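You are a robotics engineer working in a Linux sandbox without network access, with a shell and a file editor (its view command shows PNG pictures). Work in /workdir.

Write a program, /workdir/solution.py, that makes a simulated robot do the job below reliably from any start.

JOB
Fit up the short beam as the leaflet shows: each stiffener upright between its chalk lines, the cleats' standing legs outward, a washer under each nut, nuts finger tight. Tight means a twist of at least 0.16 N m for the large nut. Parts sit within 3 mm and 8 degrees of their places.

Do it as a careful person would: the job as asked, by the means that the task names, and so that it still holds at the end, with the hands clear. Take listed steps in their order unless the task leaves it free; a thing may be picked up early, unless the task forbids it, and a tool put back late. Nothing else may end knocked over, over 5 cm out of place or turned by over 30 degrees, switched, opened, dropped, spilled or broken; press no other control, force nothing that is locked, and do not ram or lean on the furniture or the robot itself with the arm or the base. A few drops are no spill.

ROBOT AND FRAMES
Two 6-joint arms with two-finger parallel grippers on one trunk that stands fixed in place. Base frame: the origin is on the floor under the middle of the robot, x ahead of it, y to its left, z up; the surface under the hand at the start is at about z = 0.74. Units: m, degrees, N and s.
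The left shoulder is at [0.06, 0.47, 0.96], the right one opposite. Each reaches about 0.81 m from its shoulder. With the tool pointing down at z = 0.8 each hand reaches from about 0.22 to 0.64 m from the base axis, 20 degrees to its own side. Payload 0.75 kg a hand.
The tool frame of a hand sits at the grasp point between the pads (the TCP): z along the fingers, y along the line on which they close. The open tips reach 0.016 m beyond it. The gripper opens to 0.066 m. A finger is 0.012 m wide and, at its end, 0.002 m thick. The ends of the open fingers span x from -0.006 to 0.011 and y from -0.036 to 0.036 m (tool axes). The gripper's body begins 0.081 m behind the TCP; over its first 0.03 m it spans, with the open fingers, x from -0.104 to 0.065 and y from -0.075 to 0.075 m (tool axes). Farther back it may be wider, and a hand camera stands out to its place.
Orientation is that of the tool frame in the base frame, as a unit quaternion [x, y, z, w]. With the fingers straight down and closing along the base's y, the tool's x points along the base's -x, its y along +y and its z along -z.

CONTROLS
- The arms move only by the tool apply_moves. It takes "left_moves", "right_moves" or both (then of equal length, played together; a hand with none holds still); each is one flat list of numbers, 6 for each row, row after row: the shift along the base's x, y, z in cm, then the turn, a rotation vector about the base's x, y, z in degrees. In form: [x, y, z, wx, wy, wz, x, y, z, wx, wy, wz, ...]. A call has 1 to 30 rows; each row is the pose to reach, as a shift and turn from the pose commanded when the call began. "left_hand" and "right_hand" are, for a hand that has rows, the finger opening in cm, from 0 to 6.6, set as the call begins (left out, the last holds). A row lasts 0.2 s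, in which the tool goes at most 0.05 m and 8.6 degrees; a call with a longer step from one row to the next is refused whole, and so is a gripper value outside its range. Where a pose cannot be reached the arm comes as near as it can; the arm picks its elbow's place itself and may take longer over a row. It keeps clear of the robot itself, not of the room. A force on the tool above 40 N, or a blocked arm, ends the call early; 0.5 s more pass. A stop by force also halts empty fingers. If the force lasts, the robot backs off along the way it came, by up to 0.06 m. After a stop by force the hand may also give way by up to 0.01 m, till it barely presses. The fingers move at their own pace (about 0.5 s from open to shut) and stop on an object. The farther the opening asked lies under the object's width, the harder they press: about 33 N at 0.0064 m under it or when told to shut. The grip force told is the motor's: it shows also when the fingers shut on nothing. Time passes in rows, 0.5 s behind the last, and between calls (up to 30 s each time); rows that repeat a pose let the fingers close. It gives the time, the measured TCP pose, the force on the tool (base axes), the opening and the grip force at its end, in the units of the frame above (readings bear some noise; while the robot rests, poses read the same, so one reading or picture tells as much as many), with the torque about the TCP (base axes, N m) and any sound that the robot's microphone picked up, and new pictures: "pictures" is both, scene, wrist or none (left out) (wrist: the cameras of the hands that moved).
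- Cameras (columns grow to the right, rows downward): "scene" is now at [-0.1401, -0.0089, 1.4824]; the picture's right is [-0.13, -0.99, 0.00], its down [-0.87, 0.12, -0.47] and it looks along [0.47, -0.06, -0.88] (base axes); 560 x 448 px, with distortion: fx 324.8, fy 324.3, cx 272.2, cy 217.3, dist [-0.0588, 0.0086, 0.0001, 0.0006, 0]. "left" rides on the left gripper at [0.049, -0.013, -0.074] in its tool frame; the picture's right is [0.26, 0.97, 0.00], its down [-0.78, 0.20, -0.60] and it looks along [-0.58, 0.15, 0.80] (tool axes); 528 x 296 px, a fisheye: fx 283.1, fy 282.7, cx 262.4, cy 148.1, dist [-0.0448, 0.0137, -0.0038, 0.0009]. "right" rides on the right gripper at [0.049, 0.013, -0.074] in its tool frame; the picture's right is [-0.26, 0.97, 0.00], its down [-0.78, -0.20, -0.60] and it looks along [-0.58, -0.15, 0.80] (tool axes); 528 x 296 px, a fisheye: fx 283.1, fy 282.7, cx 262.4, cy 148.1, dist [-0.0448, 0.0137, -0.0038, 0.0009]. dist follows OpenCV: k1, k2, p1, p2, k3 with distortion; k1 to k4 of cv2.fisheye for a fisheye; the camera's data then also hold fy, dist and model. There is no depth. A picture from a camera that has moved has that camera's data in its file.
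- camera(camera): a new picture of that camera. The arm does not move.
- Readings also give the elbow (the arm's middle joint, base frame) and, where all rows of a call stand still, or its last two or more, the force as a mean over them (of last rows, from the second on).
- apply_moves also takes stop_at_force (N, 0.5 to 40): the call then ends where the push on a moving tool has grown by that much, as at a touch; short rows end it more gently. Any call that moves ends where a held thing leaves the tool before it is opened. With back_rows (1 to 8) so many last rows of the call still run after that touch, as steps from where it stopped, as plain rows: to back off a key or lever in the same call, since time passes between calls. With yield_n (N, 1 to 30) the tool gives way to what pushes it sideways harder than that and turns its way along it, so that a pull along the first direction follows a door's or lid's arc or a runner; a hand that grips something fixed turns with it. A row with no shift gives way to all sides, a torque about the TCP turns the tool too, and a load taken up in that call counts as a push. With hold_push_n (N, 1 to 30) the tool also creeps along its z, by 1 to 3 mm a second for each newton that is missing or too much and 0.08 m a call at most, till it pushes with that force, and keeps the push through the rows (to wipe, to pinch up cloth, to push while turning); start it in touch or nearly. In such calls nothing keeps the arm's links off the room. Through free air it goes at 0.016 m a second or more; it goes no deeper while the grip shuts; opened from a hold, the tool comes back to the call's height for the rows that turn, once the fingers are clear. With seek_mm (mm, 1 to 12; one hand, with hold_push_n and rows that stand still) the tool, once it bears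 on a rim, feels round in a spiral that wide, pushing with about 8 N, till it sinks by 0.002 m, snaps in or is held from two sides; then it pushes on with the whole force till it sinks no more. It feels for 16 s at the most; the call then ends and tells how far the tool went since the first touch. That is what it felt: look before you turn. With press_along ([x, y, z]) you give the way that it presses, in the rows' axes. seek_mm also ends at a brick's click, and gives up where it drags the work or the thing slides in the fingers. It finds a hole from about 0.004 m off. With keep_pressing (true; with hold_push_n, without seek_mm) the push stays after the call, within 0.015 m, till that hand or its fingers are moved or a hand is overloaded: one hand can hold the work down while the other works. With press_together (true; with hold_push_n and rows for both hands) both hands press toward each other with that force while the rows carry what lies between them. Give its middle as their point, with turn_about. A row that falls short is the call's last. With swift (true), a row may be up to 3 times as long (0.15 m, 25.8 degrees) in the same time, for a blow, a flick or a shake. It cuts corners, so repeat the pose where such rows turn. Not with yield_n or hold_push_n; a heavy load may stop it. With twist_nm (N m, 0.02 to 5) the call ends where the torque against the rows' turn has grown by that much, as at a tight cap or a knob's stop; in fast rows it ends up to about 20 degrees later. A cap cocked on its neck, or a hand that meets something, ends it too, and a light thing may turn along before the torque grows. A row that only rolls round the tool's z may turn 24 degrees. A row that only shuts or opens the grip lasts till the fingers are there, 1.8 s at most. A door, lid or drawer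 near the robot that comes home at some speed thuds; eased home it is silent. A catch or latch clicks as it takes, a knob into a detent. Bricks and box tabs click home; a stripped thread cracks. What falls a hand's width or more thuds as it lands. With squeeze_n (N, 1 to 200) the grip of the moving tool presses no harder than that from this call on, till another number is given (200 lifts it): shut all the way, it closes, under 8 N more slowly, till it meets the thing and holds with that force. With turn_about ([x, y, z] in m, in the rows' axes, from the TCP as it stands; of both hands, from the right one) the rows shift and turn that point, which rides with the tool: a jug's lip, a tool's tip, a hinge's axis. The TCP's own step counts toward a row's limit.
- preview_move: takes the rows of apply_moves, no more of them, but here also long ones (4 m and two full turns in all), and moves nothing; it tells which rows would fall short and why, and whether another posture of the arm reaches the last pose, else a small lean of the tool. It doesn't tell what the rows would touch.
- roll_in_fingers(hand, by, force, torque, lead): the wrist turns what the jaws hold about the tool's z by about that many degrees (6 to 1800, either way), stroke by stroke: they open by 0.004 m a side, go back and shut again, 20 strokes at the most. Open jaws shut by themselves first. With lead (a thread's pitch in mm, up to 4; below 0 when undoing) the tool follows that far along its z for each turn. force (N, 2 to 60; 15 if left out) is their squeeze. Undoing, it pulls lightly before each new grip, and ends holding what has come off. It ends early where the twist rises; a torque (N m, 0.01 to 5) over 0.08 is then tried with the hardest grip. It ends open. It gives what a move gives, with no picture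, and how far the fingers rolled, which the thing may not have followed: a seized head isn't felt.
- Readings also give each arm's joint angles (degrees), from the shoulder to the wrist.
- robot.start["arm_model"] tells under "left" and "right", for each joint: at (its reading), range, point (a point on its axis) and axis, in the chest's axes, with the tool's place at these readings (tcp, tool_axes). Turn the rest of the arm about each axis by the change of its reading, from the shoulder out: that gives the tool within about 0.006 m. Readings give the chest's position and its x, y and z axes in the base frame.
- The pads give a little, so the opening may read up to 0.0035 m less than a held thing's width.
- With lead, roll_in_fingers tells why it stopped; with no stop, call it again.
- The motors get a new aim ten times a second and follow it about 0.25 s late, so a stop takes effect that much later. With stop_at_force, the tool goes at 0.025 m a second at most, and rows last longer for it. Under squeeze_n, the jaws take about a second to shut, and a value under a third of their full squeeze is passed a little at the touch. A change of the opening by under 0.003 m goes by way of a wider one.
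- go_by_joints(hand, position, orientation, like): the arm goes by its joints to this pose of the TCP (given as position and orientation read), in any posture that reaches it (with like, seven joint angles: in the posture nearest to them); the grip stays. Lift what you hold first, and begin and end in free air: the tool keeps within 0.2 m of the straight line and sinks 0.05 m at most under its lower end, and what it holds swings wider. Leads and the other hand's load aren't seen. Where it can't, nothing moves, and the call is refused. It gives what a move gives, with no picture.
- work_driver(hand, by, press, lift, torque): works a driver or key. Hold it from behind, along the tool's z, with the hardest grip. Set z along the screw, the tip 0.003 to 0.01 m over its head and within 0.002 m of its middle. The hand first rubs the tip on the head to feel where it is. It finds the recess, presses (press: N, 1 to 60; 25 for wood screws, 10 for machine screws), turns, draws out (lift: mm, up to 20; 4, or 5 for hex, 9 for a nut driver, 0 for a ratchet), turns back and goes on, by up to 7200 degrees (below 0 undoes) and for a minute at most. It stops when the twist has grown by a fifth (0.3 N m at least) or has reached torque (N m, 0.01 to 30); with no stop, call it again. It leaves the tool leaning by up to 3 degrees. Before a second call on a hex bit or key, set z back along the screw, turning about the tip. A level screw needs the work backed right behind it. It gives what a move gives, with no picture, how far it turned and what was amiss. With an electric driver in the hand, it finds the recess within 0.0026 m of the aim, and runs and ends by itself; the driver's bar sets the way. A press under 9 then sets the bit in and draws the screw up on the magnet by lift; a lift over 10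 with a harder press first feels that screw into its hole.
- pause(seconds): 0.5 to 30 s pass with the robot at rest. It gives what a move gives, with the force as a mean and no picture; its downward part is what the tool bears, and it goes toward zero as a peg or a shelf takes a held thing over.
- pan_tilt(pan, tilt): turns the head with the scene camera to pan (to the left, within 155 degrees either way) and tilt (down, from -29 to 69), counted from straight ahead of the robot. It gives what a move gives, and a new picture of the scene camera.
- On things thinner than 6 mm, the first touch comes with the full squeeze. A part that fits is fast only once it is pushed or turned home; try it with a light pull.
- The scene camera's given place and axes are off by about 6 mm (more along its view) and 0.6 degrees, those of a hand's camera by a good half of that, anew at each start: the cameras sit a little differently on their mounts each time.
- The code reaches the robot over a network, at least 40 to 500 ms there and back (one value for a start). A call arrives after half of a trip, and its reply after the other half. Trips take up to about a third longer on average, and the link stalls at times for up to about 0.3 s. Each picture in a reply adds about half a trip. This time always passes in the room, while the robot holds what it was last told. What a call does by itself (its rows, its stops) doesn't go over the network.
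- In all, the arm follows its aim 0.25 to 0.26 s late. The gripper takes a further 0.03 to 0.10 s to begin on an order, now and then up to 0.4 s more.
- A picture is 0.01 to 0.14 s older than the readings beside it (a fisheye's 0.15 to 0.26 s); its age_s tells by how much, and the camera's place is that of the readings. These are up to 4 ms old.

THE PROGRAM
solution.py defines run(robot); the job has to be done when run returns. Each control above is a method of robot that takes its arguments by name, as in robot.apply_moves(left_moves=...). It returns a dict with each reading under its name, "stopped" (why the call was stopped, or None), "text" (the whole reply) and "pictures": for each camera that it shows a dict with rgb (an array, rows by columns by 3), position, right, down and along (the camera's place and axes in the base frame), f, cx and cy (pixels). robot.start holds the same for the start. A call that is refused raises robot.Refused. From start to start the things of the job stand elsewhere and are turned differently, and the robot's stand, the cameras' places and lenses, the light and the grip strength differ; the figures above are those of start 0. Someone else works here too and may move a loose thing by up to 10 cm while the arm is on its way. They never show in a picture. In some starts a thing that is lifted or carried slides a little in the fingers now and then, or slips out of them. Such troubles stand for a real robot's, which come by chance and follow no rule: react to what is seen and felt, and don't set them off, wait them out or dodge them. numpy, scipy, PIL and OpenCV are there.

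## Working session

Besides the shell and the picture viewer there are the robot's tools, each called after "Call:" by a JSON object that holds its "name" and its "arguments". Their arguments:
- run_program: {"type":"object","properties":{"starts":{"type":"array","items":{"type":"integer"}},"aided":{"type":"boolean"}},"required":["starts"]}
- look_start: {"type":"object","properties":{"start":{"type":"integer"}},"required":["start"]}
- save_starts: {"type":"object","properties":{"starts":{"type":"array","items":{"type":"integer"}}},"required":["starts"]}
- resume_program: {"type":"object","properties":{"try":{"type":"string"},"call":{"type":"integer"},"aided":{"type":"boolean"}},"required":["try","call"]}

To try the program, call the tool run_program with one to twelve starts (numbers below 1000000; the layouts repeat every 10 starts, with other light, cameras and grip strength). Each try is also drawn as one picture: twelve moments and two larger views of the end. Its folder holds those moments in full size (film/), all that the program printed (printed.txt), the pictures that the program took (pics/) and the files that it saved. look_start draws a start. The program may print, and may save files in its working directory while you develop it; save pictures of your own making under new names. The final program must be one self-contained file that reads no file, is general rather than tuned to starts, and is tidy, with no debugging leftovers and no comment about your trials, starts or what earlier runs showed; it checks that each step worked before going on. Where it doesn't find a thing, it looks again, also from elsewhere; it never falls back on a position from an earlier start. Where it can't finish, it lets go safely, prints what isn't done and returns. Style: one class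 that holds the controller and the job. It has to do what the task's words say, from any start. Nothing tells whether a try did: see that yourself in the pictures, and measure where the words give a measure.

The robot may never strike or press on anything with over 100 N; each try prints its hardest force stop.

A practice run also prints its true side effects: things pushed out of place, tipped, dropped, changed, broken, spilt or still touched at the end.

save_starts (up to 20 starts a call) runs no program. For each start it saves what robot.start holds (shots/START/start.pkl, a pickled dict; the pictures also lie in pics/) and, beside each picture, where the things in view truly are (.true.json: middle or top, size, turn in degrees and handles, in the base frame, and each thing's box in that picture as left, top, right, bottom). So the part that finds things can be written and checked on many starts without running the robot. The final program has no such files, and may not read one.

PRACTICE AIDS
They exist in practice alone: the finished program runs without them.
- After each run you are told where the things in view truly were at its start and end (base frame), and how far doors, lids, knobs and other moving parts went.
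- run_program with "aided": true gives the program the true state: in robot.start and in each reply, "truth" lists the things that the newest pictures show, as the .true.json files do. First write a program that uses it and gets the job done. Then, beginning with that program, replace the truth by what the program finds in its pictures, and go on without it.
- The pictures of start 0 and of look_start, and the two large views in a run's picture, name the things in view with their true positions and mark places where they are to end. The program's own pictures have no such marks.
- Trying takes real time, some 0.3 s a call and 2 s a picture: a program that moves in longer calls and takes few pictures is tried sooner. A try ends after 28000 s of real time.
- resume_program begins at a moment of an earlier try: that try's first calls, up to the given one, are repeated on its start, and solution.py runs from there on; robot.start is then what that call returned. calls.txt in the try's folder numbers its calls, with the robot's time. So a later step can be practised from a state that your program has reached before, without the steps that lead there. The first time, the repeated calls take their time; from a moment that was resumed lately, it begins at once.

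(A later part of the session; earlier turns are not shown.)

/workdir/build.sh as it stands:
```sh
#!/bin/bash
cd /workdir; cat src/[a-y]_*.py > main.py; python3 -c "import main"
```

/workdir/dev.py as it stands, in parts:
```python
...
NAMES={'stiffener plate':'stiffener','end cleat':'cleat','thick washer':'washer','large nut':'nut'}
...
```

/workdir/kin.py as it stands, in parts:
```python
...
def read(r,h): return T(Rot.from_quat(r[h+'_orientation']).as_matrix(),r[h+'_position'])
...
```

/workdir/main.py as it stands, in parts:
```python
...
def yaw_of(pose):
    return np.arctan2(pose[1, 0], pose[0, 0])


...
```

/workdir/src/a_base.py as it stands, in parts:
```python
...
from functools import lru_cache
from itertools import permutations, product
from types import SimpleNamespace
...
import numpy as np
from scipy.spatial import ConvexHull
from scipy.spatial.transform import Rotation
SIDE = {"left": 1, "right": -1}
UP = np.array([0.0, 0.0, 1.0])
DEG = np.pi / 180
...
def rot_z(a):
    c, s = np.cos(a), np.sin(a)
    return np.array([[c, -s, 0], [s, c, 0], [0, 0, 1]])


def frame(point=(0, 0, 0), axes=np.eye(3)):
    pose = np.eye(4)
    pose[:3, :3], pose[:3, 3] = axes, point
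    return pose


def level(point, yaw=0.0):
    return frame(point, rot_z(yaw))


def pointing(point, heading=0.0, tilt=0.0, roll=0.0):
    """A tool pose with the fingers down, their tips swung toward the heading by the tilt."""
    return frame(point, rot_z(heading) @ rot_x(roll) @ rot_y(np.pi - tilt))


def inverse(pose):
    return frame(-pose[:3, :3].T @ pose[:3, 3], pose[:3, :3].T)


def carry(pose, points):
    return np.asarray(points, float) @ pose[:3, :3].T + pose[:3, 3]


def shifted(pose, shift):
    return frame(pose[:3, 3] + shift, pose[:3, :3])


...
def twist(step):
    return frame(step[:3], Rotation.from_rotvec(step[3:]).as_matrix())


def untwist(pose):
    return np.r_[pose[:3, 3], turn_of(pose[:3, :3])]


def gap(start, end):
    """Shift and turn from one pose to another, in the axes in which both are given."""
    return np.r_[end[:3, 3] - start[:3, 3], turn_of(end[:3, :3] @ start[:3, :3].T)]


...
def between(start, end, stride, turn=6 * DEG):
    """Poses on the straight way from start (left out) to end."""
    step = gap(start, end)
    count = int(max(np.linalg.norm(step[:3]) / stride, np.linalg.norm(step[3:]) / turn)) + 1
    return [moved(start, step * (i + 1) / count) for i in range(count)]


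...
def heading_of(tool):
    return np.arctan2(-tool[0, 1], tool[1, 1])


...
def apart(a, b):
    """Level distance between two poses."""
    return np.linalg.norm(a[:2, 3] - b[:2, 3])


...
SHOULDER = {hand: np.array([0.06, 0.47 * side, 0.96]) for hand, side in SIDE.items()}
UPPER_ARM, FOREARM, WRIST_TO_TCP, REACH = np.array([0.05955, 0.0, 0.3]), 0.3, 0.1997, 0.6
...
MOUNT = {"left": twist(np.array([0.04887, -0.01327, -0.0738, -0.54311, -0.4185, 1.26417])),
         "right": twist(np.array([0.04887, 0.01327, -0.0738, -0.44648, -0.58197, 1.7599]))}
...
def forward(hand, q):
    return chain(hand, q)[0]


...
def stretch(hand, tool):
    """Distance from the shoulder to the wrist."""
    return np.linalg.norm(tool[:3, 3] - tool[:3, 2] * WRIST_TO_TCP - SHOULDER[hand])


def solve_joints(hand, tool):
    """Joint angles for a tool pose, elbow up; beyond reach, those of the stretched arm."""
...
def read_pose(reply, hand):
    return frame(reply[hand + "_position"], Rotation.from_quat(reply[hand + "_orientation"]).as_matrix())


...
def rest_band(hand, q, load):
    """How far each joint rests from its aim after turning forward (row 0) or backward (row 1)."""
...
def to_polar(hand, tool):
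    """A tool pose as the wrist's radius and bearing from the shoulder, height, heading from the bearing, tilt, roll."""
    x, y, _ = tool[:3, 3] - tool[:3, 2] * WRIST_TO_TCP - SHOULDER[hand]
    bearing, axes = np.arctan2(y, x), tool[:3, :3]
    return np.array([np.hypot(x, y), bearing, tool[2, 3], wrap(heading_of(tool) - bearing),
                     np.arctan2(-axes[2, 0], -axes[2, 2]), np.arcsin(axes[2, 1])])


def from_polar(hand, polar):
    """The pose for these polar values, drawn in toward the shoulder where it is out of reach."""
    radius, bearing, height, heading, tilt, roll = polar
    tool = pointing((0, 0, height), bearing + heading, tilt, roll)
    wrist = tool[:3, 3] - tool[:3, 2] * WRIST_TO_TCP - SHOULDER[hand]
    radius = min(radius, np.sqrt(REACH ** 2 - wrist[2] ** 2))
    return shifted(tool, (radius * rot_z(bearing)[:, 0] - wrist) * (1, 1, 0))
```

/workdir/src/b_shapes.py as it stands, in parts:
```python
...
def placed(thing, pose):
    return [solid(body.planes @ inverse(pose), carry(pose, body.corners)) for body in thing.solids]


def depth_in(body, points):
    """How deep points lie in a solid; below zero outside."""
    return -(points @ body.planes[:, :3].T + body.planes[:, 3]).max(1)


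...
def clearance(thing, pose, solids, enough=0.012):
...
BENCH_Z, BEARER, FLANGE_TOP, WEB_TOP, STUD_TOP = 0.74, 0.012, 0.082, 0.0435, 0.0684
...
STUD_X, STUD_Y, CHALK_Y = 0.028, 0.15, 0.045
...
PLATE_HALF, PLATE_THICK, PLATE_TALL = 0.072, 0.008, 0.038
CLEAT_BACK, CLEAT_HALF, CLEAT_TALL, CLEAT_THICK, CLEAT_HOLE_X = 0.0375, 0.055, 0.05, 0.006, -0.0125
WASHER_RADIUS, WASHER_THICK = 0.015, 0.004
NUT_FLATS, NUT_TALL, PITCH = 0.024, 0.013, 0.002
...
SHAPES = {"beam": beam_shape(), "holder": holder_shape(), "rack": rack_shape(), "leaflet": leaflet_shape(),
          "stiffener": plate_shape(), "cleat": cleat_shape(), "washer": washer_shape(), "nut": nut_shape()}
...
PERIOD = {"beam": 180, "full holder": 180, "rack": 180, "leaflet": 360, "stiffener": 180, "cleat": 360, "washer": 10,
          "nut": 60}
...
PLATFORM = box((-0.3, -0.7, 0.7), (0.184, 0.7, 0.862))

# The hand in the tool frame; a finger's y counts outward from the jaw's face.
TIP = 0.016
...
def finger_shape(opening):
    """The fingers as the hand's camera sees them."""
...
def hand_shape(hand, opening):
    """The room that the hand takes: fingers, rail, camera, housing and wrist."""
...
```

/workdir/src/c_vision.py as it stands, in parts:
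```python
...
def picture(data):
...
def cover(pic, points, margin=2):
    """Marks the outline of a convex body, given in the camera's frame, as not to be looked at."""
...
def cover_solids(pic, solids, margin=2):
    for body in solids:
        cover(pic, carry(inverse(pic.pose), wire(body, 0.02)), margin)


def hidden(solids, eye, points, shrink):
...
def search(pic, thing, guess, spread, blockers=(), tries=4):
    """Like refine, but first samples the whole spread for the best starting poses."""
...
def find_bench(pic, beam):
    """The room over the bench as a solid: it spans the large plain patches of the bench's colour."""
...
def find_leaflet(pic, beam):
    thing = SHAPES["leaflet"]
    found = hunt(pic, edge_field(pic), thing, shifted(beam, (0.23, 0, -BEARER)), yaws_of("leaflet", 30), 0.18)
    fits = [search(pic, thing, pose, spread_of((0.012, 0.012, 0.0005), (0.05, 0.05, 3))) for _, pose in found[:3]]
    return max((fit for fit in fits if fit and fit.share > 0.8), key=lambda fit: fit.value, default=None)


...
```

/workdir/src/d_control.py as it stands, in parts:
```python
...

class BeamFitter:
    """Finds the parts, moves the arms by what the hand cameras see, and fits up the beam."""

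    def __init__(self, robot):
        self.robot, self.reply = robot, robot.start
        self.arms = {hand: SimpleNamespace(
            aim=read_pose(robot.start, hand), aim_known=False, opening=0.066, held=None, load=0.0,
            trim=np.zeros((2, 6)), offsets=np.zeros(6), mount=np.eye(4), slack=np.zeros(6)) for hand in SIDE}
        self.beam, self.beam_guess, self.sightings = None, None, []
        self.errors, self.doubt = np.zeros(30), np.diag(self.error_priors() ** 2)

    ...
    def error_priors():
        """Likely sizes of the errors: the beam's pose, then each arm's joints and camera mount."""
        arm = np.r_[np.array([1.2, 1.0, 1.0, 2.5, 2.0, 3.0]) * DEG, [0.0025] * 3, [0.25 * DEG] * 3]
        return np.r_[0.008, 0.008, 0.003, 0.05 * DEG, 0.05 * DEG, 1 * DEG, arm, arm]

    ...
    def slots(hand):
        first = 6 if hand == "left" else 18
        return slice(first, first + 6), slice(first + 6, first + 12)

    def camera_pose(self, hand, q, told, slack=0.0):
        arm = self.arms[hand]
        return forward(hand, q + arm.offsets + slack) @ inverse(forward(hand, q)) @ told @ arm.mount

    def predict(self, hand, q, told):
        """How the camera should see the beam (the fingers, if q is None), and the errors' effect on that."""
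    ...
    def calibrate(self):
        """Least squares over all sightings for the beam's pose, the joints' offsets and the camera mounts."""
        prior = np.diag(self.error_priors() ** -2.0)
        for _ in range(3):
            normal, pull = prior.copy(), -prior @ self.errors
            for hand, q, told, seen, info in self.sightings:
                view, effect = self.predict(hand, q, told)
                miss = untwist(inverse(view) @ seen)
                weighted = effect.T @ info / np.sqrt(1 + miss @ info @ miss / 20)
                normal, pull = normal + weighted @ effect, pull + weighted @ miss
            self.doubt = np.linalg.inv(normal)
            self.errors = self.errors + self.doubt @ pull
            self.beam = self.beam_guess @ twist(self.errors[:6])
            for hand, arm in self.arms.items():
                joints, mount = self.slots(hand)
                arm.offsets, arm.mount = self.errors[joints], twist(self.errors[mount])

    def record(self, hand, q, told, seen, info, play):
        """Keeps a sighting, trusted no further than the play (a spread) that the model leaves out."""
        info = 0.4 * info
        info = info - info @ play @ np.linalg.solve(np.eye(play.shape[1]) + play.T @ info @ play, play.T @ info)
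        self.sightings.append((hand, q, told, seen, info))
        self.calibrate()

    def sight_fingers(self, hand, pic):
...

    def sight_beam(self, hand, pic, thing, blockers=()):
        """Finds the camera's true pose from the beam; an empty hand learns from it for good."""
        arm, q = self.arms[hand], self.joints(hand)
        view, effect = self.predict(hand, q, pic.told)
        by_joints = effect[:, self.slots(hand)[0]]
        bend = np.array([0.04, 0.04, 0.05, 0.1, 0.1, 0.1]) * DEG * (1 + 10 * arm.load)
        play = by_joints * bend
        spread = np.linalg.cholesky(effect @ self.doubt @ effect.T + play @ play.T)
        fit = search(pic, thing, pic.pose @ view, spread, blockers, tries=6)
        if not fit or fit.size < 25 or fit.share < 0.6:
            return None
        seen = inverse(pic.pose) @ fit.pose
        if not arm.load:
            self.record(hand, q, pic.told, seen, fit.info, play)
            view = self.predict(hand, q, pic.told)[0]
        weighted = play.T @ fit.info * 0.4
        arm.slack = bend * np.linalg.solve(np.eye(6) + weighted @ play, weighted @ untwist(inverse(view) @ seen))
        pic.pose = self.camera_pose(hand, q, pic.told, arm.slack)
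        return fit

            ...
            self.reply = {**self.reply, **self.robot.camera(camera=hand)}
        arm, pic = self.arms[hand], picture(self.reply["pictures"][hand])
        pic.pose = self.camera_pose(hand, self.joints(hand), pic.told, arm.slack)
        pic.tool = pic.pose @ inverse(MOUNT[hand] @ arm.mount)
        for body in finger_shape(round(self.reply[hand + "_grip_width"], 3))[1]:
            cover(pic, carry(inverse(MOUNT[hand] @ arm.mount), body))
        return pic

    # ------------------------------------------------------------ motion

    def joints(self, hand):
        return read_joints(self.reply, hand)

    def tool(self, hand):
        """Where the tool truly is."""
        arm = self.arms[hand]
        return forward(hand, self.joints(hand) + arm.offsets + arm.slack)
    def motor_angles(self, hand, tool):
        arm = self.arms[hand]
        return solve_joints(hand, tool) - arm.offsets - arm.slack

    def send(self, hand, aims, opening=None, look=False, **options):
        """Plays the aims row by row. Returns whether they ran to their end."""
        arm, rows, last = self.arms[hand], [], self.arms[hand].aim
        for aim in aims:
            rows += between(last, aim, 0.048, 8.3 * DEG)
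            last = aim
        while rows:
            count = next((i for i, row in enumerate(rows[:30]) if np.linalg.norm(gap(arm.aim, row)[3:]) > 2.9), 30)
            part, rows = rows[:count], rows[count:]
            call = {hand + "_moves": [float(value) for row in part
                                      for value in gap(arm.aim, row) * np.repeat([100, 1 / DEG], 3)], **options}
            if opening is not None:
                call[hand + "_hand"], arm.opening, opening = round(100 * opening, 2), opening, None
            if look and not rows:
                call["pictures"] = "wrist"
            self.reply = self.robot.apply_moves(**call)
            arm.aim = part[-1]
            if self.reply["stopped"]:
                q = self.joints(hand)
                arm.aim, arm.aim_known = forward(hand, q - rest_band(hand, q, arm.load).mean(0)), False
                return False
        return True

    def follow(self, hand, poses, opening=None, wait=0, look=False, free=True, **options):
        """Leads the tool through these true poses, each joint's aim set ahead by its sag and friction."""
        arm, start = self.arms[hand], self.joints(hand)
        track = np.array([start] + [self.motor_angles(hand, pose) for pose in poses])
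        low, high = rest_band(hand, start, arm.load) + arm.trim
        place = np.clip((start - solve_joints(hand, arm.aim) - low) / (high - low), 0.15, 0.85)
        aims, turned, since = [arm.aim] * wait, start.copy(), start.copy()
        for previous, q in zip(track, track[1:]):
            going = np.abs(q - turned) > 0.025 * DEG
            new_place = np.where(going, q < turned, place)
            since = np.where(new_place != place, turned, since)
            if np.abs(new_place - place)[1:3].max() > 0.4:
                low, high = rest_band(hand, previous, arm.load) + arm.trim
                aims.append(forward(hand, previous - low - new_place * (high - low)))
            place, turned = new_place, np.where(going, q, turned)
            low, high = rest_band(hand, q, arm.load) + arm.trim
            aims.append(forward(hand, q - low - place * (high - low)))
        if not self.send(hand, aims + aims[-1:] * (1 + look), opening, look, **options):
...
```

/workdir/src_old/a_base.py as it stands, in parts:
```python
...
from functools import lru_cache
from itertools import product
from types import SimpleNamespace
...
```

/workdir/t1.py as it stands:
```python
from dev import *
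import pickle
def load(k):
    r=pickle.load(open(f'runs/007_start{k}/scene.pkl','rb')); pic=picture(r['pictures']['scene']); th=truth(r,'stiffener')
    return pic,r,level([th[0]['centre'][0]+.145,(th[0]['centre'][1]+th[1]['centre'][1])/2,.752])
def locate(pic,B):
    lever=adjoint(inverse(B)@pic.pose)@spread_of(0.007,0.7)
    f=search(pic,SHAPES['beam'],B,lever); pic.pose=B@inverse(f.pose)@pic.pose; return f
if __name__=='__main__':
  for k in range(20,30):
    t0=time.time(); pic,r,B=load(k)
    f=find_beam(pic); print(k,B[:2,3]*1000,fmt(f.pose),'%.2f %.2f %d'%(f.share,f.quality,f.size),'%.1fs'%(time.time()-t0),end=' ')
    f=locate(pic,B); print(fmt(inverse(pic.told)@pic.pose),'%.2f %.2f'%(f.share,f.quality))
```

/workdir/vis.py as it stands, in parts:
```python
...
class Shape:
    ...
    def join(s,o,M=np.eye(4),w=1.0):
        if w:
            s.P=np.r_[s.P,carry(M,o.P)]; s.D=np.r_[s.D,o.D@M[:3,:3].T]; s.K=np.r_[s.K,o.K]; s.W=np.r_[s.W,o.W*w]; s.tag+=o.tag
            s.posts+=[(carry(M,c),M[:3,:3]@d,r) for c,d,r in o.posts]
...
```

```bash
cd /workdir && cp -r src src_old2 && python3 - <<'E'
s=open('src/b_shapes.py').read()
s=s.replace('''# The hand in the tool frame''','''def part_kind(seats, width, opening, mass, tips, lead, entry, probe, hover):
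    """Seats are in the beam's frame. The fingertips reach down to tips, and lead ahead of the middle when tilted.
    Coming down, the part first meets the beam at entry over its seat, and is surely in after a further probe."""
    return SimpleNamespace(**locals())


STUDS = [(a * STUD_X, b * STUD_Y) for b in (1, -1) for a in (1, -1)]
KINDS = {
    "stiffener": part_kind([level((0, a * CHALK_Y, WEB_TOP)) for a in (1, -1)], width=PLATE_THICK, opening=0.026,
                           mass=0.34, tips=0.014, lead=0.01, entry=FLANGE_TOP - WEB_TOP, probe=0.013, hover=0.05),
    "cleat": part_kind([level((0, a * (STUD_Y - CLEAT_HOLE_X), WEB_TOP), a * np.pi / 2) for a in (1, -1)],
                       width=CLEAT_THICK, opening=0.026, mass=0.6, tips=0.02, lead=0.012, entry=STUD_TOP - WEB_TOP,
                       probe=0.01, hover=0.048),
    "washer": part_kind([level((x, y, WEB_TOP + CLEAT_THICK)) for x, y in STUDS], width=2 * WASHER_RADIUS,
                        opening=0.04, mass=0.0, tips=-0.004, lead=0.008, entry=STUD_TOP - WEB_TOP - CLEAT_THICK,
                        probe=0.009, hover=0.035),
    "nut": part_kind([level((x, y, WEB_TOP + CLEAT_THICK + WASHER_THICK)) for x, y in STUDS], width=NUT_FLATS,
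                     opening=0.036, mass=0.0, tips=0.002, lead=0.007,
                     entry=STUD_TOP - WEB_TOP - CLEAT_THICK - WASHER_THICK, probe=0.003, hover=0.032)}


def grip_pose(kind, tilt, along=0.0, flip=0, tips=None):
    """The tool's pose in the frame of a part that it holds."""
    facts, lean = KINDS[kind], np.sin(tilt * DEG)
    heading = np.pi * flip + (np.pi / 2 if kind in ("cleat", "nut") else 0)
    tool = pointing((CLEAT_BACK - CLEAT_THICK / 2 if kind == "cleat" else 0, 0, 0), heading, tilt * DEG)
    height = (facts.tips if tips is None else tips) + max(0.011 * lean, -0.006 * lean)
    return shifted(tool, rot_z(heading)[:, 0] * (along + facts.lead * lean) + height * UP - TIP * tool[:3, 2])


# The hand in the tool frame''')
open('src/b_shapes.py','w').write(s)

s=open('src/d_control.py').read()
s=s.replace("aim=read_pose(robot.start, hand), aim_known=False, opening=0.066, held=None, load=0.0,",
 "aim=read_pose(robot.start, hand), aim_known=False, opening=0.066, part=None, hold=None, load=0.0,")
s=s.replace('''        self.beam, self.beam_guess, self.sightings = None, None, []
''','''        self.beam, self.beam_guess, self.bench, self.sightings, self.things = None, None, None, [], []
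''')
s=s.replace('''        prior = np.diag(self.error_priors() ** -2.0)
''','''        prior, before = np.diag(self.error_priors() ** -2.0), self.beam
''')
s=s.replace('''                arm.offsets, arm.mount = self.errors[joints], twist(self.errors[mount])
''','''                arm.offsets, arm.mount = self.errors[joints], twist(self.errors[mount])
        for thing in self.things:
            thing.pose = self.beam @ inverse(before) @ thing.pose
''')
a=s.index('    def sight_beam'); b=s.index('    # ------------------------------------------------------------ motion')
s=s[:a]+'''    def sight_beam(self, hand, pic):
        """Finds the camera's true pose from the beam; a hand without a load learns from it for good."""
        arm, q = self.arms[hand], self.joints(hand)
        view, effect = self.predict(hand, q, pic.told)
        bend = np.array([0.04, 0.04, 0.05, 0.1, 0.1, 0.1]) * DEG * (1 + 5 * arm.load)
        play = effect[:, self.slots(hand)[0]] * bend
        spread = np.linalg.cholesky(effect @ self.doubt @ effect.T + play @ play.T)
        fit = search(pic, SHAPES["beam"], pic.pose @ view, spread, self.solids(fixed=False), tries=6)
        if not fit or fit.size < 25 or fit.share < 0.6:
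            return None
        seen = inverse(pic.pose) @ fit.pose
        if not arm.load:
            self.record(hand, q, pic.told, seen, fit.info, play)
            view = self.predict(hand, q, pic.told)[0]
        weighted = play.T @ fit.info * 0.4
        arm.slack = bend * np.linalg.solve(np.eye(6) + weighted @ play, weighted @ untwist(inverse(view) @ seen))
        pic.pose = self.camera_pose(hand, q, pic.told, arm.slack)
        return fit

    def hand_picture(self, hand):
        """The hand's newest picture with its true pose, the fingers masked out."""
        if hand not in self.reply.get("pictures", {}):
            self.reply = {**self.reply, **self.robot.camera(camera=hand)}
        arm, pic = self.arms[hand], picture(self.reply["pictures"][hand])
        pic.pose = self.camera_pose(hand, self.joints(hand), pic.told, arm.slack)
        for body in finger_shape(round(self.reply[hand + "_grip_width"], 3))[1]:
            cover(pic, carry(inverse(MOUNT[hand] @ arm.mount), body))
        return pic

    def learn_arm(self, hand):
        """Looks at the beam and the fingers from several postures."""
        side, seen = SIDE[hand], 0
        for x, y, z, heading, tilt, opening in VIEWS:
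            goal = pointing(self.beam[:3, 3] + (x, side * y, z), side * heading * DEG, tilt * DEG)
            self.move(hand, from_polar(hand, to_polar(hand, goal), 0.58), opening=opening, look=True)
            self.sight_fingers(hand, self.hand_picture(hand))
            seen += bool(self.sight_beam(hand, self.hand_picture(hand)))
        return seen >= 3

'''+s[b:]
a=s.index('    def send(self')
s=s[:a]+'''    def send(self, hand, aims, opening=None, look=False, **options):
        """Plays the aims row by row. Returns why they were stopped, or None."""
        arm, rows, last = self.arms[hand], [], self.arms[hand].aim
        pace = 3 if options.get("swift") else 1
        for aim in aims:
            rows += between(last, aim, 0.048 * pace, 8.3 * DEG * pace)
            last = aim
        while rows:
            count = next((i for i, row in enumerate(rows[:30]) if np.linalg.norm(gap(arm.aim, row)[3:]) > 2.7), 30)
            part, rows = rows[:count], rows[count:]
            call = {hand + "_moves": [float(value) for row in part
                                      for value in gap(arm.aim, row) * np.repeat([100, 1 / DEG], 3)], **options}
            if opening is not None:
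                call[hand + "_hand"], arm.opening, opening = round(100 * opening, 2), opening, None
            if look and not rows:
                call["pictures"] = "wrist"
            self.reply = self.robot.apply_moves(**call)
            arm.aim = part[-1]
            stop = self.reply["stopped"] or next((key for key in self.reply if "out of reach" in key), None)
            if stop:
                arm.aim, arm.aim_known = read_pose(self.reply, hand), False
                return stop
        return None

    def follow(self, hand, poses, opening=None, wait=0, look=False, free=True, **options):
        """Leads the tool through these true poses, each joint's aim set ahead by its sag and friction.
        In free air it learns from where the arm ends up, and a stop is a fault; otherwise the stop is returned."""
        arm, start = self.arms[hand], self.joints(hand)
        track = np.array([start] + [self.motor_angles(hand, pose) for pose in poses])
        low, high = rest_band(hand, start, arm.load) + arm.trim
        place = np.clip((start - solve_joints(hand, arm.aim) - low) / (high - low), 0.15, 0.85)
        aims, turned = [arm.aim] * wait, start.copy()
        for previous, q in zip(track, track[1:]):
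            going = np.abs(q - turned) > 0.025 * DEG
            new_place = np.where(going, q < turned, place)
            if np.abs(new_place - place)[1:3].max() > 0.4:
                low, high = rest_band(hand, previous, arm.load) + arm.trim
                aims.append(forward(hand, previous - low - new_place * (high - low)))
            place, turned = new_place, np.where(going, q, turned)
            low, high = rest_band(hand, q, arm.load) + arm.trim
            aims.append(forward(hand, q - low - place * (high - low)))
        stop = self.send(hand, aims + aims[-1:] * (free + look), opening, look, **options)
        if free and stop:
            raise RuntimeError(f"the {hand} arm's move ended early: {stop}")
        if free:
            miss = self.joints(hand) - track[-1]
            for joint in np.flatnonzero(np.isin(place, (0, 1)) & (np.abs(miss).max() < 1.5 * DEG)):
                way = int(place[joint])
                arm.trim[way, joint] = np.clip(arm.trim[way, joint] + 0.7 * miss[joint], -1.5 * DEG, 1.5 * DEG)
            arm.trim += np.outer([-0.5, 0.5], np.maximum(arm.trim[0] - arm.trim[1] - 0.6 * (high - low), 0))
        return stop

    def move(self, hand, goal, stride=0.03, **options):
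        return self.follow(hand, between(self.tool(hand), goal, stride), **options)

    def settle(self, hand, goal, within=0.0007, tries=4):
        """Creeps onto a pose in free air."""
        for _ in range(tries):
            miss = gap(self.tool(hand), goal)
            if np.linalg.norm(miss[:3] * (1, 1, 0.5)) < within and np.linalg.norm(miss[3:]) < 0.7 * DEG:
                return
            self.follow(hand, [goal])

    def relax(self, hand, opening=None):
        """Sets the aims so that the arm bears only itself and presses on nothing; then opens, if asked."""
        arm, q = self.arms[hand], self.joints(hand)
        arm.load = 0.0
        aim = forward(hand, q - (rest_band(hand, q, 0.0) + arm.trim).mean(0))
        self.send(hand, [aim])
        if opening is not None:
            self.send(hand, [arm.aim], opening)

    def jump(self, hand, goal):
        """Goes to a pose by the joints, after which the arm's aim is known exactly."""
        arm, q = self.arms[hand], self.motor_angles(hand, goal)
        aim = forward(hand, q - rest_band(hand, q, arm.load).mean(0))
        self.reply = self.robot.go_by_joints(hand=hand, position=aim[:3, 3].tolist(),
                                             orientation=Rotation.from_matrix(aim[:3, :3]).as_quat().tolist())
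        arm.aim_known = not self.reply["stopped"]
        arm.aim = aim if arm.aim_known else read_pose(self.reply, hand)

    def bulk(self, hand):
        """The shapes that go with the hand, and their poses in the tool frame."""
        arm = self.arms[hand]
        if arm.part:
            return [(hand_shape(hand, KINDS[arm.part.kind].width), np.eye(4)), (SHAPES[arm.part.kind], arm.hold)]
        return [(hand_shape(hand, round(arm.opening, 3)), np.eye(4))]

    def aloft(self, hand, tool):
        """The pose raised, if need be, till the hand and its load are above all that lies on the bench."""
        lowest = min(carry(tool @ pose, thing.points)[:, 2].min() for thing, pose in self.bulk(hand))
        return shifted(tool, max(self.beam[2, 3] + SAFE_HEIGHT - lowest, 0) * UP)

    def travel(self, hand, goal, **options):
        """Rises, swings round the shoulder clear of the leaflet, and comes down on the goal."""
        arm, start = self.arms[hand], self.tool(hand)
        first, last = (to_polar(hand, self.aloft(hand, pose)) for pose in (start, goal))
        way = last - first
        count = int(max(np.linalg.norm(way[:3] * (1, max(first[0], last[0]), 1)) / 0.035,
                        np.hypot(way[1] + way[3], way[4]) / (7.5 * DEG))) + 2
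        tall = [PLATFORM] + [body for thing in self.things if thing.kind == "leaflet"
                             for body in placed(SHAPES["leaflet"], thing.pose)]
        swings = []
        for pull, lift in ((0, 0), (0.04, 0), (0, 0.04), (0.08, 0.03), (0.14, 0.06)):
            swing = [from_polar(hand, first + way * share + np.sin(np.pi * share) * np.array([-pull, 0, lift, 0, 0, 0]))
                     for share in np.linspace(0, 1, count + 1)]
            swing = [from_polar(hand, to_polar(hand, self.aloft(hand, pose))) for pose in swing]
            room = min(clearance(thing, tool @ pose, tall) for tool in swing[1:-1] for thing, pose in self.bulk(hand))
            swings.append((room, swing))
            if room > 0.01:
                break
        swing = max(swings, key=lambda option: option[0])[1]
        poses = between(start, swing[0], 0.03)
        if not arm.aim_known:
            self.follow(hand, poses, free=False)
            self.jump(hand, swing[0])
            poses = []
        self.follow(hand, poses + swing + between(swing[-1], goal, 0.03), **options)

    def park(self, hand):
        if np.linalg.norm(self.tool(hand)[:3, 3] - PARKED[hand][:3, 3]) > 0.03:
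            self.travel(hand, PARKED[hand])
'''
s=s.replace('''class BeamFitter:''','''PARKED = {hand: pointing((0.25, 0.47 * side, 1.02)) for hand, side in SIDE.items()}
SAFE_HEIGHT = 0.11
VIEWS = [(-0.12, 0.17, 0.23, -25, 10, 0.066), (-0.07, 0.2, 0.18, -80, 0, 0.045), (-0.1, 0.12, 0.15, 20, 15, 0.066),
         (-0.12, 0.1, 0.18, -30, -15, 0.03), (-0.03, 0.15, 0.135, -45, 20, 0.066)]


class BeamFitter:''')
open('src/d_control.py','w').write(s)
s=open('src/a_base.py').read()
s=s.replace("def from_polar(hand, polar):","def from_polar(hand, polar, reach=REACH):").replace("np.sqrt(REACH ** 2 - wrist[2] ** 2)","np.sqrt(reach ** 2 - wrist[2] ** 2)")
s=s.replace("from scipy.spatial import ConvexHull","from scipy.optimize import linear_sum_assignment\nfrom scipy.spatial import ConvexHull").replace("import permutations, product","import product")
open('src/a_base.py','w').write(s)
E
cat > src/f_plan.py <<'E'

    # ------------------------------------------------------------ planning

    def solids(self, without=None, fixed=True):
        """All that stands on the bench, but for what the hands hold."""
        away = [without] + [arm.part for arm in self.arms.values()]
        solids = [body for thing in self.things if all(thing is not other for other in away)
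                  for body in placed(SHAPES[thing.kind], thing.pose)]
        return solids + (placed(SHAPES["beam"], self.beam) + [PLATFORM]) * fixed

    def strain(self, hand, tool):
        """How hard a pose is for an arm: from 0 for easy to 1 at its limits."""
        span = stretch(hand, tool)
        if not 0.2 < span < REACH:
            return np.inf
        q = self.motor_angles(hand, tool) / DEG
        limits = ((span - 0.54) / (REACH - 0.54), (-q[2] - 50) / 16, (q[1] - 55) / 14, (np.abs(q[3]) - 60) / 40,
                  (30 - q[4]) / 18, (q[4] - 100) / 20, (np.abs(q[5]) - 130) / 33)
        return max(*limits, 0)

    def room(self, hand, kind, tool, solids):
        return clearance(hand_shape(hand, KINDS[kind].opening), shifted(tool, 0.002 * UP), solids)

    @staticmethod
    def grips(kind, tips=None, dragging=False):
        """The grips worth trying on a kind of part, by (hand, tilt, offset, flip), each with its cost and pose."""
        offsets = {"stiffener": (0, -0.01, -0.02, -0.026), "cleat": (0, -0.008)}.get(kind, (0,))
        tilts = (-20, -10, 0, 10, 20, 25, 30, 35, 40, 45)
        if dragging and len(offsets) > 1:
            offsets, tilts = (0, -0.025, 0.025, -0.042, 0.042), (-15, 0, 15, 30, 45)
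        if kind == "washer" and tips is not None:
            tilts = (-10, 0, 10, 20)
        return {(hand, tilt, along, flip): ((tilt / 40) ** 2 + abs(along) * (15 if dragging else 60),
                                            grip_pose(kind, tilt, along, flip, tips))
                for hand, tilt, along, flip in product(SIDE, tilts, offsets, range(1 + (kind == "cleat")))}

    def hold(self, hand, kind, pose, grip, solids, rise, seen=False):
        """The cost and the tool's pose of the best way to hold a part at a pose and raise it, or None."""
        ways = []
        for turn in range(0, 360, max(PERIOD[kind], 20)):
            tool = pose @ level((0, 0, 0), turn * DEG) @ grip
            strain = self.strain(hand, tool)
            strain = max(strain, self.strain(hand, shifted(tool, rise * UP))) if strain < 1 else strain
            if strain < 1:
                ways.append((strain ** 2 + 0.3 * (to_polar(hand, tool)[3] / np.pi) ** 2, tool))
        best = None
        for cost, tool in sorted(ways, key=lambda way: way[0]):
            if best and cost > best[0]:
                break
            room = self.room(hand, kind, tool, solids)
            cost += max(1 - room / 0.006, 0) * 2
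            if seen and room > 0.002:
                eye = carry(tool, MOUNT[hand][:3, 3] - 0.04 * UP)
                cost += 2 * hidden(seen, eye, carry(pose, SHAPES[kind].points[::5]), 0).mean()
            if room > 0.002 and (not best or cost < best[0]):
                best = cost, tool
        return best

    def sweep(self, hand, grip, seat, solids):
        """The widest range of turns (low, high) through which a hand can take a nut on its seat, or None."""
        bearing = np.arctan2(*(seat[:2, 3] - SHOULDER[hand][:2])[::-1])
        turns = bearing - heading_of(grip) + np.arange(-180, 180, 3) * DEG
        tools = [level(seat[:3, 3], turn) @ grip for turn in turns]
        rise = KINDS["nut"].hover * UP
        good = np.array([self.strain(hand, tool) < 1 and self.strain(hand, shifted(tool, rise)) < 1 for tool in tools])
        if good.sum() > 3:
            near = [body for body in solids if -depth_in(body, seat[None, :3, 3])[0] < 0.16]
            good = [ok and self.room(hand, "nut", tool, near) > 0.003 for ok, tool in zip(good, tools)]
        starts, ends = np.flatnonzero(np.diff(np.r_[0, good, 0])).reshape(-1, 2).T
        if not len(starts) or (ends - starts).max() < 4:
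            return None
        widest = np.argmax(ends - starts)
        return turns[starts[widest]], turns[ends[widest] - 1]

    def seat_holds(self, part, seat, grips):
        """The grips by which a part can be put on a seat, with the cost and the tool's pose there."""
        solids, facts, ways = self.solids(part), KINDS[part.kind], {}
        for key, (_, grip) in grips.items():
            if part.kind == "nut":
                turns = self.sweep(key[0], grip, seat, solids)
                way = turns and (0.5 / (turns[1] - turns[0]), level(seat[:3, 3], turns[1]) @ grip)
            else:
                below = min(carry(grip, [(-0.006, 0, TIP), (0.011, 0, TIP)])[:, 2].min() - 0.001, 0)
                way = self.hold(key[0], part.kind, shifted(seat, -below * UP), grip, solids, facts.hover)
            if way:
                ways[key] = way
        return ways

    def part_holds(self, part, pose, grips, rise=0.02):
        """The grips by which a part can be taken at a pose, with the cost and the tool's pose there."""
        others = self.solids(part)
        solids = others + placed(SHAPES[part.kind], pose)
        ways = {key: (cost, self.hold(key[0], part.kind, pose, grip, solids, rise, others))
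                for key, (cost, grip) in grips.items()}
        return {key: (cost + way[0], way[1]) for key, (cost, way) in ways.items() if way}

    def on_bench(self, pose):
        return pose[2, 3] < self.beam[2, 3] - BEARER + 0.002

    def can_lift(self, part, pose):
        """Whether the beam leaves the way up free."""
        solids = placed(SHAPES["beam"], self.beam)
        return not self.on_bench(pose) or all(clearance(SHAPES[part.kind], shifted(pose, rise * UP), solids) > 0.0025
                                              for rise in (0.006, 0.02, 0.05))

    def free_spots(self, part):
        """Poses on the bench where the part would lie well clear of all else."""
        thing, solids = SHAPES[part.kind], self.solids(part)
        turns = {"stiffener": 6, "cleat": 12, "nut": 2, "washer": 1}[part.kind]
        radius = np.linalg.norm(thing.points[:, :2], axis=1).max()
        spots = []
        for x, y in product(np.arange(0.27, self.beam[0, 3] + 0.06, 0.04), np.arange(-0.5, 0.51, 0.05)):
            point = np.array([x, y, self.beam[2, 3] - BEARER])
            if depth_in(self.bench, point[None] + 0.1 * UP)[0] > radius * 0.7 + 0.02:
                poses = [level(point, turn * PERIOD[part.kind] / turns * DEG) for turn in range(turns)]
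                spots += [pose for pose in poses if clearance(thing, pose, solids, 0.03) > 0.018]
        return spots

    def drag_spots(self, part):
        """Poses to which the part can slide straight over the bench."""
        thing, solids, spots = SHAPES[part.kind], self.solids(part), []
        now = min(clearance(thing, part.pose, solids), 0.002) - 0.0005
        for angle in np.arange(12) * np.pi / 6:
            for length in np.arange(1, 13) * 0.01:
                pose = shifted(part.pose, length * rot_z(angle)[:, 0])
                room = clearance(thing, pose, solids)
                if room < now or depth_in(self.bench, pose[None, :3, 3] + 0.1 * UP)[0] < 0.04:
                    break
                if room > 0.01 and round(100 * length) % 3 == 0 and self.can_lift(part, pose):
                    spots.append(pose)
        return spots

    def by_way_of(self, part, spots, takes, first_grips, seat_ways, grips, dragging):
        """The best first leg to one of these spots from which the part can go on to its seat."""
        first_grips = {key: first_grips[key] for hand in SIDE
                       for key in sorted((key for key in takes if key[0] == hand), key=lambda key: takes[key][0])[:6]}
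        grips = {key: grips[key] for hand in SIDE for key in sorted(
            (key for key in seat_ways if key[0] == hand), key=lambda key: seat_ways[key][0] + grips[key][0])[:4]}
        solids, options = self.solids(part), []

        def legs(spot, solids, onward):
            if dragging:
                ends = {key: shifted(takes[key][1], spot[:3, 3] - part.pose[:3, 3]) for key in first_grips}
                puts = {key: (self.strain(key[0], tool) ** 2, tool) for key, tool in ends.items()
                        if self.strain(key[0], tool) < 1 and self.room(key[0], part.kind, tool, solids) > 0.002}
            else:
                puts = {key: self.hold(key[0], part.kind, spot, grip, solids, 0.02)
                        for key, (_, grip) in first_grips.items()}
            first = min(((takes[key][0] + put[0], key, put[1]) for key, put in puts.items() if put), default=None,
                        key=lambda leg: leg[0])
            second = min((cost + seat_ways[key][0] for key, (cost, _) in onward(spot).items()), default=None) \
                if first and grips else 0
            return first and second is not None and (first[0] + second + apart(spot, part.pose), *first[1:])

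        def in_reach(spot):
            ways = {key: (cost, self.hold(key[0], part.kind, spot, grip, [], 0.02)) for key, (cost, grip) in grips.items()}
            return {key: (cost + way[0], way[1]) for key, (cost, way) in ways.items() if way}

        ranked = sorted(((leg[0], index) for index, spot in enumerate(spots) if (leg := legs(spot, [], in_reach))))
        for _, index in ranked[:40]:
            leg = legs(spots[index], solids, lambda spot: self.part_holds(part, spot, grips))
            options += [leg] * bool(leg)
            if len(options) > 4:
                break
        if not options:
            return None
        cost, key, put = min(options, key=lambda leg: leg[0])
        return SimpleNamespace(cost=cost + 1.5, hand=key[0], take=takes[key][1], put=put, grip=first_grips[key][1],
                               way="drag" if dragging else "relay")

    def plan(self, part, seat):
        """The next leg of a part's way: straight to its seat, else carried or dragged to a better place."""
        tips = 0.0005 if part.kind == "washer" and self.on_bench(part.pose) else None
        grips = self.grips(part.kind, tips)
        seat_ways = self.seat_holds(part, seat, grips)
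        rise = 0.02 if part.pose[2, 3] < self.beam[2, 3] + 0.02 else KINDS[part.kind].hover
        takes = self.part_holds(part, part.pose, grips, rise) if self.can_lift(part, part.pose) else {}
        plans = [SimpleNamespace(cost=takes[key][0] + seat_ways[key][0], hand=key[0], take=takes[key][1],
                                 put=seat_ways[key][1], grip=grips[key][1], way="seat")
                 for key in takes if key in seat_ways]
        least = min((cost + grips[key][0] for key, (cost, _) in seat_ways.items()), default=np.inf)
        if seat_ways and takes and min((plan.cost for plan in plans), default=np.inf) > least + 2.5:
            plans.append(self.by_way_of(part, self.free_spots(part), takes, grips, seat_ways, grips, False))
        if seat_ways and not any(plans) and self.on_bench(part.pose):
            pulls = self.grips(part.kind, tips, dragging=True)
            takes, spots = self.part_holds(part, part.pose, pulls, 0.0), self.drag_spots(part)
            plans.append(self.by_way_of(part, spots, takes, pulls, seat_ways, grips, True)
                         or self.by_way_of(part, spots, takes, pulls, dict.fromkeys(grips, (0, None)), grips, True))
        return min(filter(None, plans), key=lambda plan: plan.cost, default=None)
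E
./build.sh; cat > t3.py <<'E'
from t1 import *
import sys
def world(k):
    pic,r,B=load(k); s=BeamFitter(SimpleNamespace(start=r)); s.beam=B
    locate(pic,B); cover_solids(pic,placed(SHAPES['beam'],B),1); L=find_leaflet(pic,B).pose; cover_solids(pic,placed(SHAPES['leaflet'],L)); s.bench=find_bench(pic,B)
    T=lambda kind,pose: SimpleNamespace(kind=kind,pose=pose,seat=None)
    s.things=[T('leaflet',L),T('rack',shifted(B,(-.175,.105,-.012))@level((0,0,0),np.pi/2))]+[T('holder',shifted(B,(-.145,a*.345,-.012))@level((0,0,0),np.pi/2)) for a in (1,-1)]
    s.things+=[T(NAMES[t['name']],level([*t['centre'][:2],max(t['foot_top_z'][0],.74)],t['yaw']*DEG)) for t in r['truth'] if t['name'] in NAMES]
    return s
if __name__=='__main__':
  for k in map(int,sys.argv[1:]):
    s=world(k); print('L',k%10)
    for kind,facts in KINDS.items():
        parts=[t for t in s.things if t.kind==kind]; seats=[s.beam@x for x in facts.seats]
        I,J=linear_sum_assignment([[apart(p.pose,x)**2 for x in seats] for p in parts]); out=[]
        for i,j in zip(I,J):
            p=parts[i]; txt=''
            for leg in range(3):
                t0=time.time(); pl=s.plan(p,seats[j])
                if not pl: txt+='NONE '; break
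                g=inverse(p.pose)@pl.take
                txt+=f"{pl.way[0]}{pl.hand[0].upper()} c{pl.cost:.1f} t{to_polar(pl.hand,pl.take)[4]/DEG:.0f} h{heading_of(pl.take)/DEG:.0f}>{heading_of(pl.put)/DEG:.0f} "+(f"({time.time()-t0:.0f}s) " if time.time()-t0>2 else '')
                if pl.way=='seat': break
                p.pose=pl.put@inverse(g); txt+=f"@{np.rint(p.pose[:2,3]*1000).astype(int)} "
            p.pose=seats[j]; out.append(txt)
        print('  ',kind[:3],'| '.join(out))
E
(python3 t3.py 20 21 22 23 24 > a.txt 2>&1 & python3 t3.py 25 26 27 28 29 > b.txt 2>&1; wait); cat a.txt b.txt
```

```text
L 0
   sti sL c1.5 t25 h-90>-0 | sR c0.9 t0 h90>-0 
   cle sL c0.3 t0 h-38>180 | dR c1.9 t15 h115>115 @[ 492 -328] sR c0.1 t0 h115>-0 
   was sL c1.3 t0 h-10>-60 | sL c1.4 t10 h10>-80 | sR c1.3 t0 h10>60 | sR c1.3 t0 h10>60 
   nut NONE | sL c0.9 t20 h-105>113 | dR c2.2 t25 h91>91 (2s) @[ 359 -286] sR c0.3 t0 h91>30 | sR c0.9 t10 h167>16 
L 1
   sti sL c1.4 t25 h-90>-0 | sR c1.4 t25 h90>-0 
   cle sL c0.0 t0 h-61>-0 | sR c0.2 t0 h159>-0 
   was sL c1.4 t10 h-10>-0 | sL c1.3 t0 h-10>-60 | sR c1.6 t20 h50>-0 | sR c1.4 t10 h10>-0 
   nut sL c0.6 t20 h-12>121 | sR c0.8 t20 h108>5 | rR c2.1 t10 h43>90 (3s) @[270   0] sL c0.3 t0 h-90>127 | sR c0.3 t0 h-0>29 
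L 2
   sti sL c1.4 t25 h-90>-0 | sR c1.4 t25 h90>-0 
   cle sL c0.1 t0 h-123>-0 | sR c0.4 t-10 h50>180 
   was sL c1.4 t10 h-10>-0 | sL c1.3 t0 h-10>-60 | sR c1.6 t20 h50>-0 | sR c1.4 t10 h10>-0 
   nut sL c0.8 t20 h-5>76 | sL c0.4 t10 h-55>121 | sR c0.4 t10 h1>17 | sR c0.3 t0 h59>29 
L 3
   sti sL c1.5 t25 h-90>-0 | sR c0.9 t0 h90>-0 
   cle sL c0.1 t0 h-104>-0 | sR c0.0 t0 h14>-0 
   was sL c1.3 t0 h-10>-60 | sL c1.4 t10 h10>-80 | sR c1.3 t0 h10>60 | sR c1.3 t0 h10>60 
   nut sL c0.6 t20 h-49>78 | sL c1.2 t20 h-95>113 | dR c2.3 t10 h33>33 @[ 292 -155] sR c0.2 t0 h33>30 | sR c0.3 t0 h56>28 
L 4
   sti sL c1.9 t30 h-90>-0 | sR c1.9 t30 h90>-0 
   cle dL c4.5 t-15 h-133>-133 @[517 306] sL c0.2 t10 h-133>-0 | sR c0.8 t0 h35>180 
   was sL c1.3 t10 h-10>-0 | sL c1.8 t20 h-10>-0 | sR c1.7 t20 h50>-0 | sR c1.8 t20 h10>-0 
   nut sL c1.7 t25 h16>46 | sL c0.6 t10 h-46>124 | sR c0.8 t20 h22>5 | sR c0.7 t10 h-1>17 
L 5
   sti sL c1.5 t25 h-90>-0 | sR c0.9 t0 h90>-0 
   cle sL c0.2 t0 h104>-0 | sR c0.1 t0 h109>-0 
   was sL c1.3 t0 h-10>-60 | sL c1.4 t10 h10>-80 | sR c1.3 t0 h10>60 | sR c1.3 t0 h10>60 
   nut sL c0.4 t10 h-15>117 | sR c1.1 t20 h12>6 | sR c2.0 t25 h174>82 | sR c1.1 t20 h-177>7 
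L 6
   sti NONE | sR c1.4 t25 h90>-0 
   cle rL c3.6 t30 h-11>-120 @[550 200] sL c1.1 t35 h60>-0 | sR c0.1 t10 h17>-0 
   was NONE | sL c2.6 t30 h-10>-0 | sR c1.4 t10 h30>-0 | sR c1.7 t20 h10>-20 
   nut NONE | rR c5.0 t10 h-3>30 @[470 -50] sL c3.2 t30 h-30>8 | sR c0.2 t0 h31>29 | sR c0.6 t10 h45>15 
L 7
   sti NONE | sR c1.9 t35 h90>-0 
   cle NONE | rR c2.4 t25 h22>90 @[ 630 -400] sR c0.3 t10 h-90>-0 
   was sL c1.9 t25 h10>-0 | NONE | sR c1.6 t20 h50>-0 | sR c1.9 t20 h10>-0 
   nut sL c1.8 t25 h6>27 | sR c0.2 t0 h48>28 | NONE | sR c1.1 t20 h74>5 
L 8
   sti sL c2.6 t40 h-90>-0 | sR c2.6 t40 h90>-0 
   cle sL c0.7 t20 h92>-0 | sR c0.3 t20 h-10>-0 
   was sL c2.5 t20 h10>-0 | sL c1.6 t20 h-10>-0 | sR c2.0 t25 h50>-0 | sR c2.5 t20 h50>-0 
   nut rR c2.6 t10 h38>60 @[390 -50] sL c0.8 t20 h-60>49 | rR c5.1 t25 h19>30 @[470   0] sL c1.9 t30 h-30>24 | sR c0.6 t10 h7>17 | sR c2.1 t30 h134>-3 
L 9
   sti sL c1.1 t10 h-90>-0 | sR c2.1 t30 h90>-0 
   cle sL c0.1 t10 h7>-0 | dR c1.9 t0 h95>95 @[ 429 -240] sR c0.1 t0 h95>-0 
   was sL c1.3 t0 h-10>-60 | sL c1.3 t0 h-10>-60 | sR c1.9 t25 h70>-0 | sR c1.8 t20 h50>-0 
   nut sL c0.3 t0 h19>128 | sL c0.3 t10 h-19>129 | sR c0.6 t10 h36>18 | sR c0.3 t0 h52>30 
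```

```bash
cd /workdir && cat > t4.py <<'E'
from t3 import *
def why(s,hand,kind,pose,grip,solids,rise):
    best=[]
    for turn in range(0,360,max(PERIOD[kind],10) if kind!='nut' or rise<.03 else 5):
        tool=pose@level((0,0,0),turn*DEG)@grip; q=s.motor_angles(hand,tool)/DEG
        st=max(s.strain(hand,tool),s.strain(hand,shifted(tool,rise*UP)))
        if stretch(hand,tool)<.612:
            r=s.room(hand,kind,tool,solids)
            best.append((min(st,9)+max(0,.002-r)*200,f"h{heading_of(tool)/DEG:.0f} st{st:.2f} span{stretch(hand,tool):.3f}/{stretch(hand,shifted(tool,rise*UP)):.3f} q1={q[1]:.0f} q3={q[3]:.0f} q4={q[4]:.0f} room{r*1000:.1f}"))
    return min(best) if best else (99,'')
def report(s,part,pose,rise,solids,tag,drag=False):
    o=sorted((*why(s,key[0],part.kind,pose,g,solids,rise),key) for key,(c,g) in s.grips(part.kind,dragging=drag).items())[:3]
    print(tag); [print('    ',k,t) for c,t,k in o]
for k,kind,si,near in ((20,'nut',0,(.35,-.04)),(26,'stiffener',0,(.45,.245)),(26,'washer',0,(.42,.08)),(26,'nut',0,(.42,-.1)),(27,'stiffener',0,(.45,.3)),(27,'cleat',0,(.7,.3)),(27,'washer',1,(.42,.08)),(27,'nut',2,(.503,-.078))):
    s=world(k)
    for kk in KINDS:
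        if kk==kind: break
        for p,x in zip([t for t in s.things if t.kind==kk],KINDS[kk].seats): p.pose=s.beam@x
    part=min((t for t in s.things if t.kind==kind),key=lambda t:np.linalg.norm(t.pose[:2,3]-near)); seat=s.beam@KINDS[kind].seats[si]
    g=s.grips(kind); sw=s.seat_holds(part,seat,g); tk=s.part_holds(part,part.pose,g)
    print('L',k%10,kind,part.pose[:2,3],round(yaw_of(part.pose)/DEG),'lift',s.can_lift(part,part.pose),'seat',[x[:3] for x in sw][:6],'take',[x[:3] for x in tk][:8])
    if not sw: report(s,part,shifted(seat,(0,0,.005*(kind=='washer'))),KINDS[kind].hover,s.solids(part),' seat')
    if not tk: report(s,part,part.pose,0,s.solids(),' take',True)
E
python3 t4.py
```

```text
L 0 nut [ 0.3 -0. ] -119 lift True seat [('left', -20, 0), ('left', -10, 0), ('left', 0, 0), ('left', 10, 0), ('left', 20, 0), ('left', 25, 0)] take []
 take
     ('right', 35, 0, 0) h-29 st0.00 span0.523/0.523 q1=53 q3=-38 q4=67 room-2.2
     ('left', 30, 0, 0) h-29 st0.00 span0.501/0.501 q1=48 q3=34 q4=33 room-2.3
     ('right', 30, 0, 0) h-29 st0.00 span0.521/0.521 q1=51 q3=-34 q4=64 room-2.3
L 6 stiffener [0.5 0.2] -90 lift True seat [('right', 30, -0.01), ('right', 30, -0.02), ('right', 30, -0.026), ('right', 35, 0), ('right', 35, -0.01), ('right', 35, -0.02)] take [('left', -20, 0), ('left', -20, -0.01), ('left', -20, -0.02), ('left', -20, -0.026), ('left', -10, 0), ('left', -10, -0.01), ('left', -10, -0.02), ('left', -10, -0.026)]
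L 6 washer [0.4 0.1] -90 lift True seat [] take [('left', -20, 0), ('left', -10, 0), ('left', 0, 0), ('left', 10, 0), ('left', 20, 0), ('left', 25, 0), ('left', 30, 0), ('left', 35, 0)]
 seat
     ('left', 45, 0, 0) h-30 st0.39 span0.557/0.558 q1=56 q3=16 q4=23 room-2.1
     ('left', 40, 0, 0) h-40 st0.52 span0.569/0.571 q1=57 q3=-5 q4=31 room-1.8
     ('left', 35, 0, 0) h-20 st0.87 span0.590/0.592 q1=63 q3=16 q4=47 room-1.9
L 6 nut [ 0.4 -0.1] -72 lift True seat [] take [('left', 35, 0), ('left', 40, 0), ('left', 45, 0), ('right', -20, 0), ('right', -10, 0), ('right', 0, 0), ('right', 10, 0), ('right', 20, 0)]
 seat
     ('left', 40, 0, 0) h-35 st0.51 span0.569/0.571 q1=57 q3=3 q4=32 room-1.4
     ('left', 45, 0, 0) h-25 st0.34 span0.559/0.560 q1=55 q3=24 q4=26 room-2.4
     ('left', 35, 0, 0) h-50 st0.83 span0.587/0.590 q1=62 q3=-13 q4=45 room-1.2
L 7 stiffener [0.5 0.3] -90 lift True seat [('right', 45, -0.02)] take [('left', -20, 0), ('left', -20, -0.01), ('left', -20, -0.02), ('left', -20, -0.026), ('left', -10, 0), ('left', -10, -0.01), ('left', -10, -0.02), ('left', -10, -0.026)]
L 7 cleat [0.7 0.3] 25 lift True seat [('left', -20, 0), ('left', -20, -0.008), ('left', 10, -0.008), ('left', 20, 0), ('left', 20, -0.008), ('left', 25, 0)] take []
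 take
     ('left', 45, -0.042, 1) h-65 stinf span0.600/0.600 q1=75 q3=-46 q4=65 room10.0
     ('left', 45, -0.025, 1) h-65 stinf span0.607/0.607 q1=78 q3=-44 q4=66 room10.0
     ('left', -15, -0.042, 0) 
L 7 washer [0.4 0.1] -90 lift True seat [('left', -20, 0), ('left', 20, 0), ('left', 25, 0), ('left', 30, 0)] take [('left', -20, 0), ('left', -10, 0), ('left', 0, 0), ('left', 10, 0), ('left', 20, 0), ('left', 25, 0), ('left', 30, 0), ('left', 35, 0)]
L 7 nut [ 0.5 -0.1] 44 lift False seat [('right', -20, 0), ('right', -10, 0), ('right', 10, 0), ('right', 20, 0), ('right', 25, 0), ('right', 30, 0)] take []
 take
     ('right', 25, 0, 0) h14 st0.00 span0.515/0.515 q1=49 q3=-22 q4=36 room-0.8
     ('right', 30, 0, 0) h14 st0.00 span0.502/0.502 q1=48 q3=-32 q4=31 room-0.8
     ('right', 35, 0, 0) h14 st0.19 span0.490/0.490 q1=47 q3=-46 q4=27 room-1.5
```

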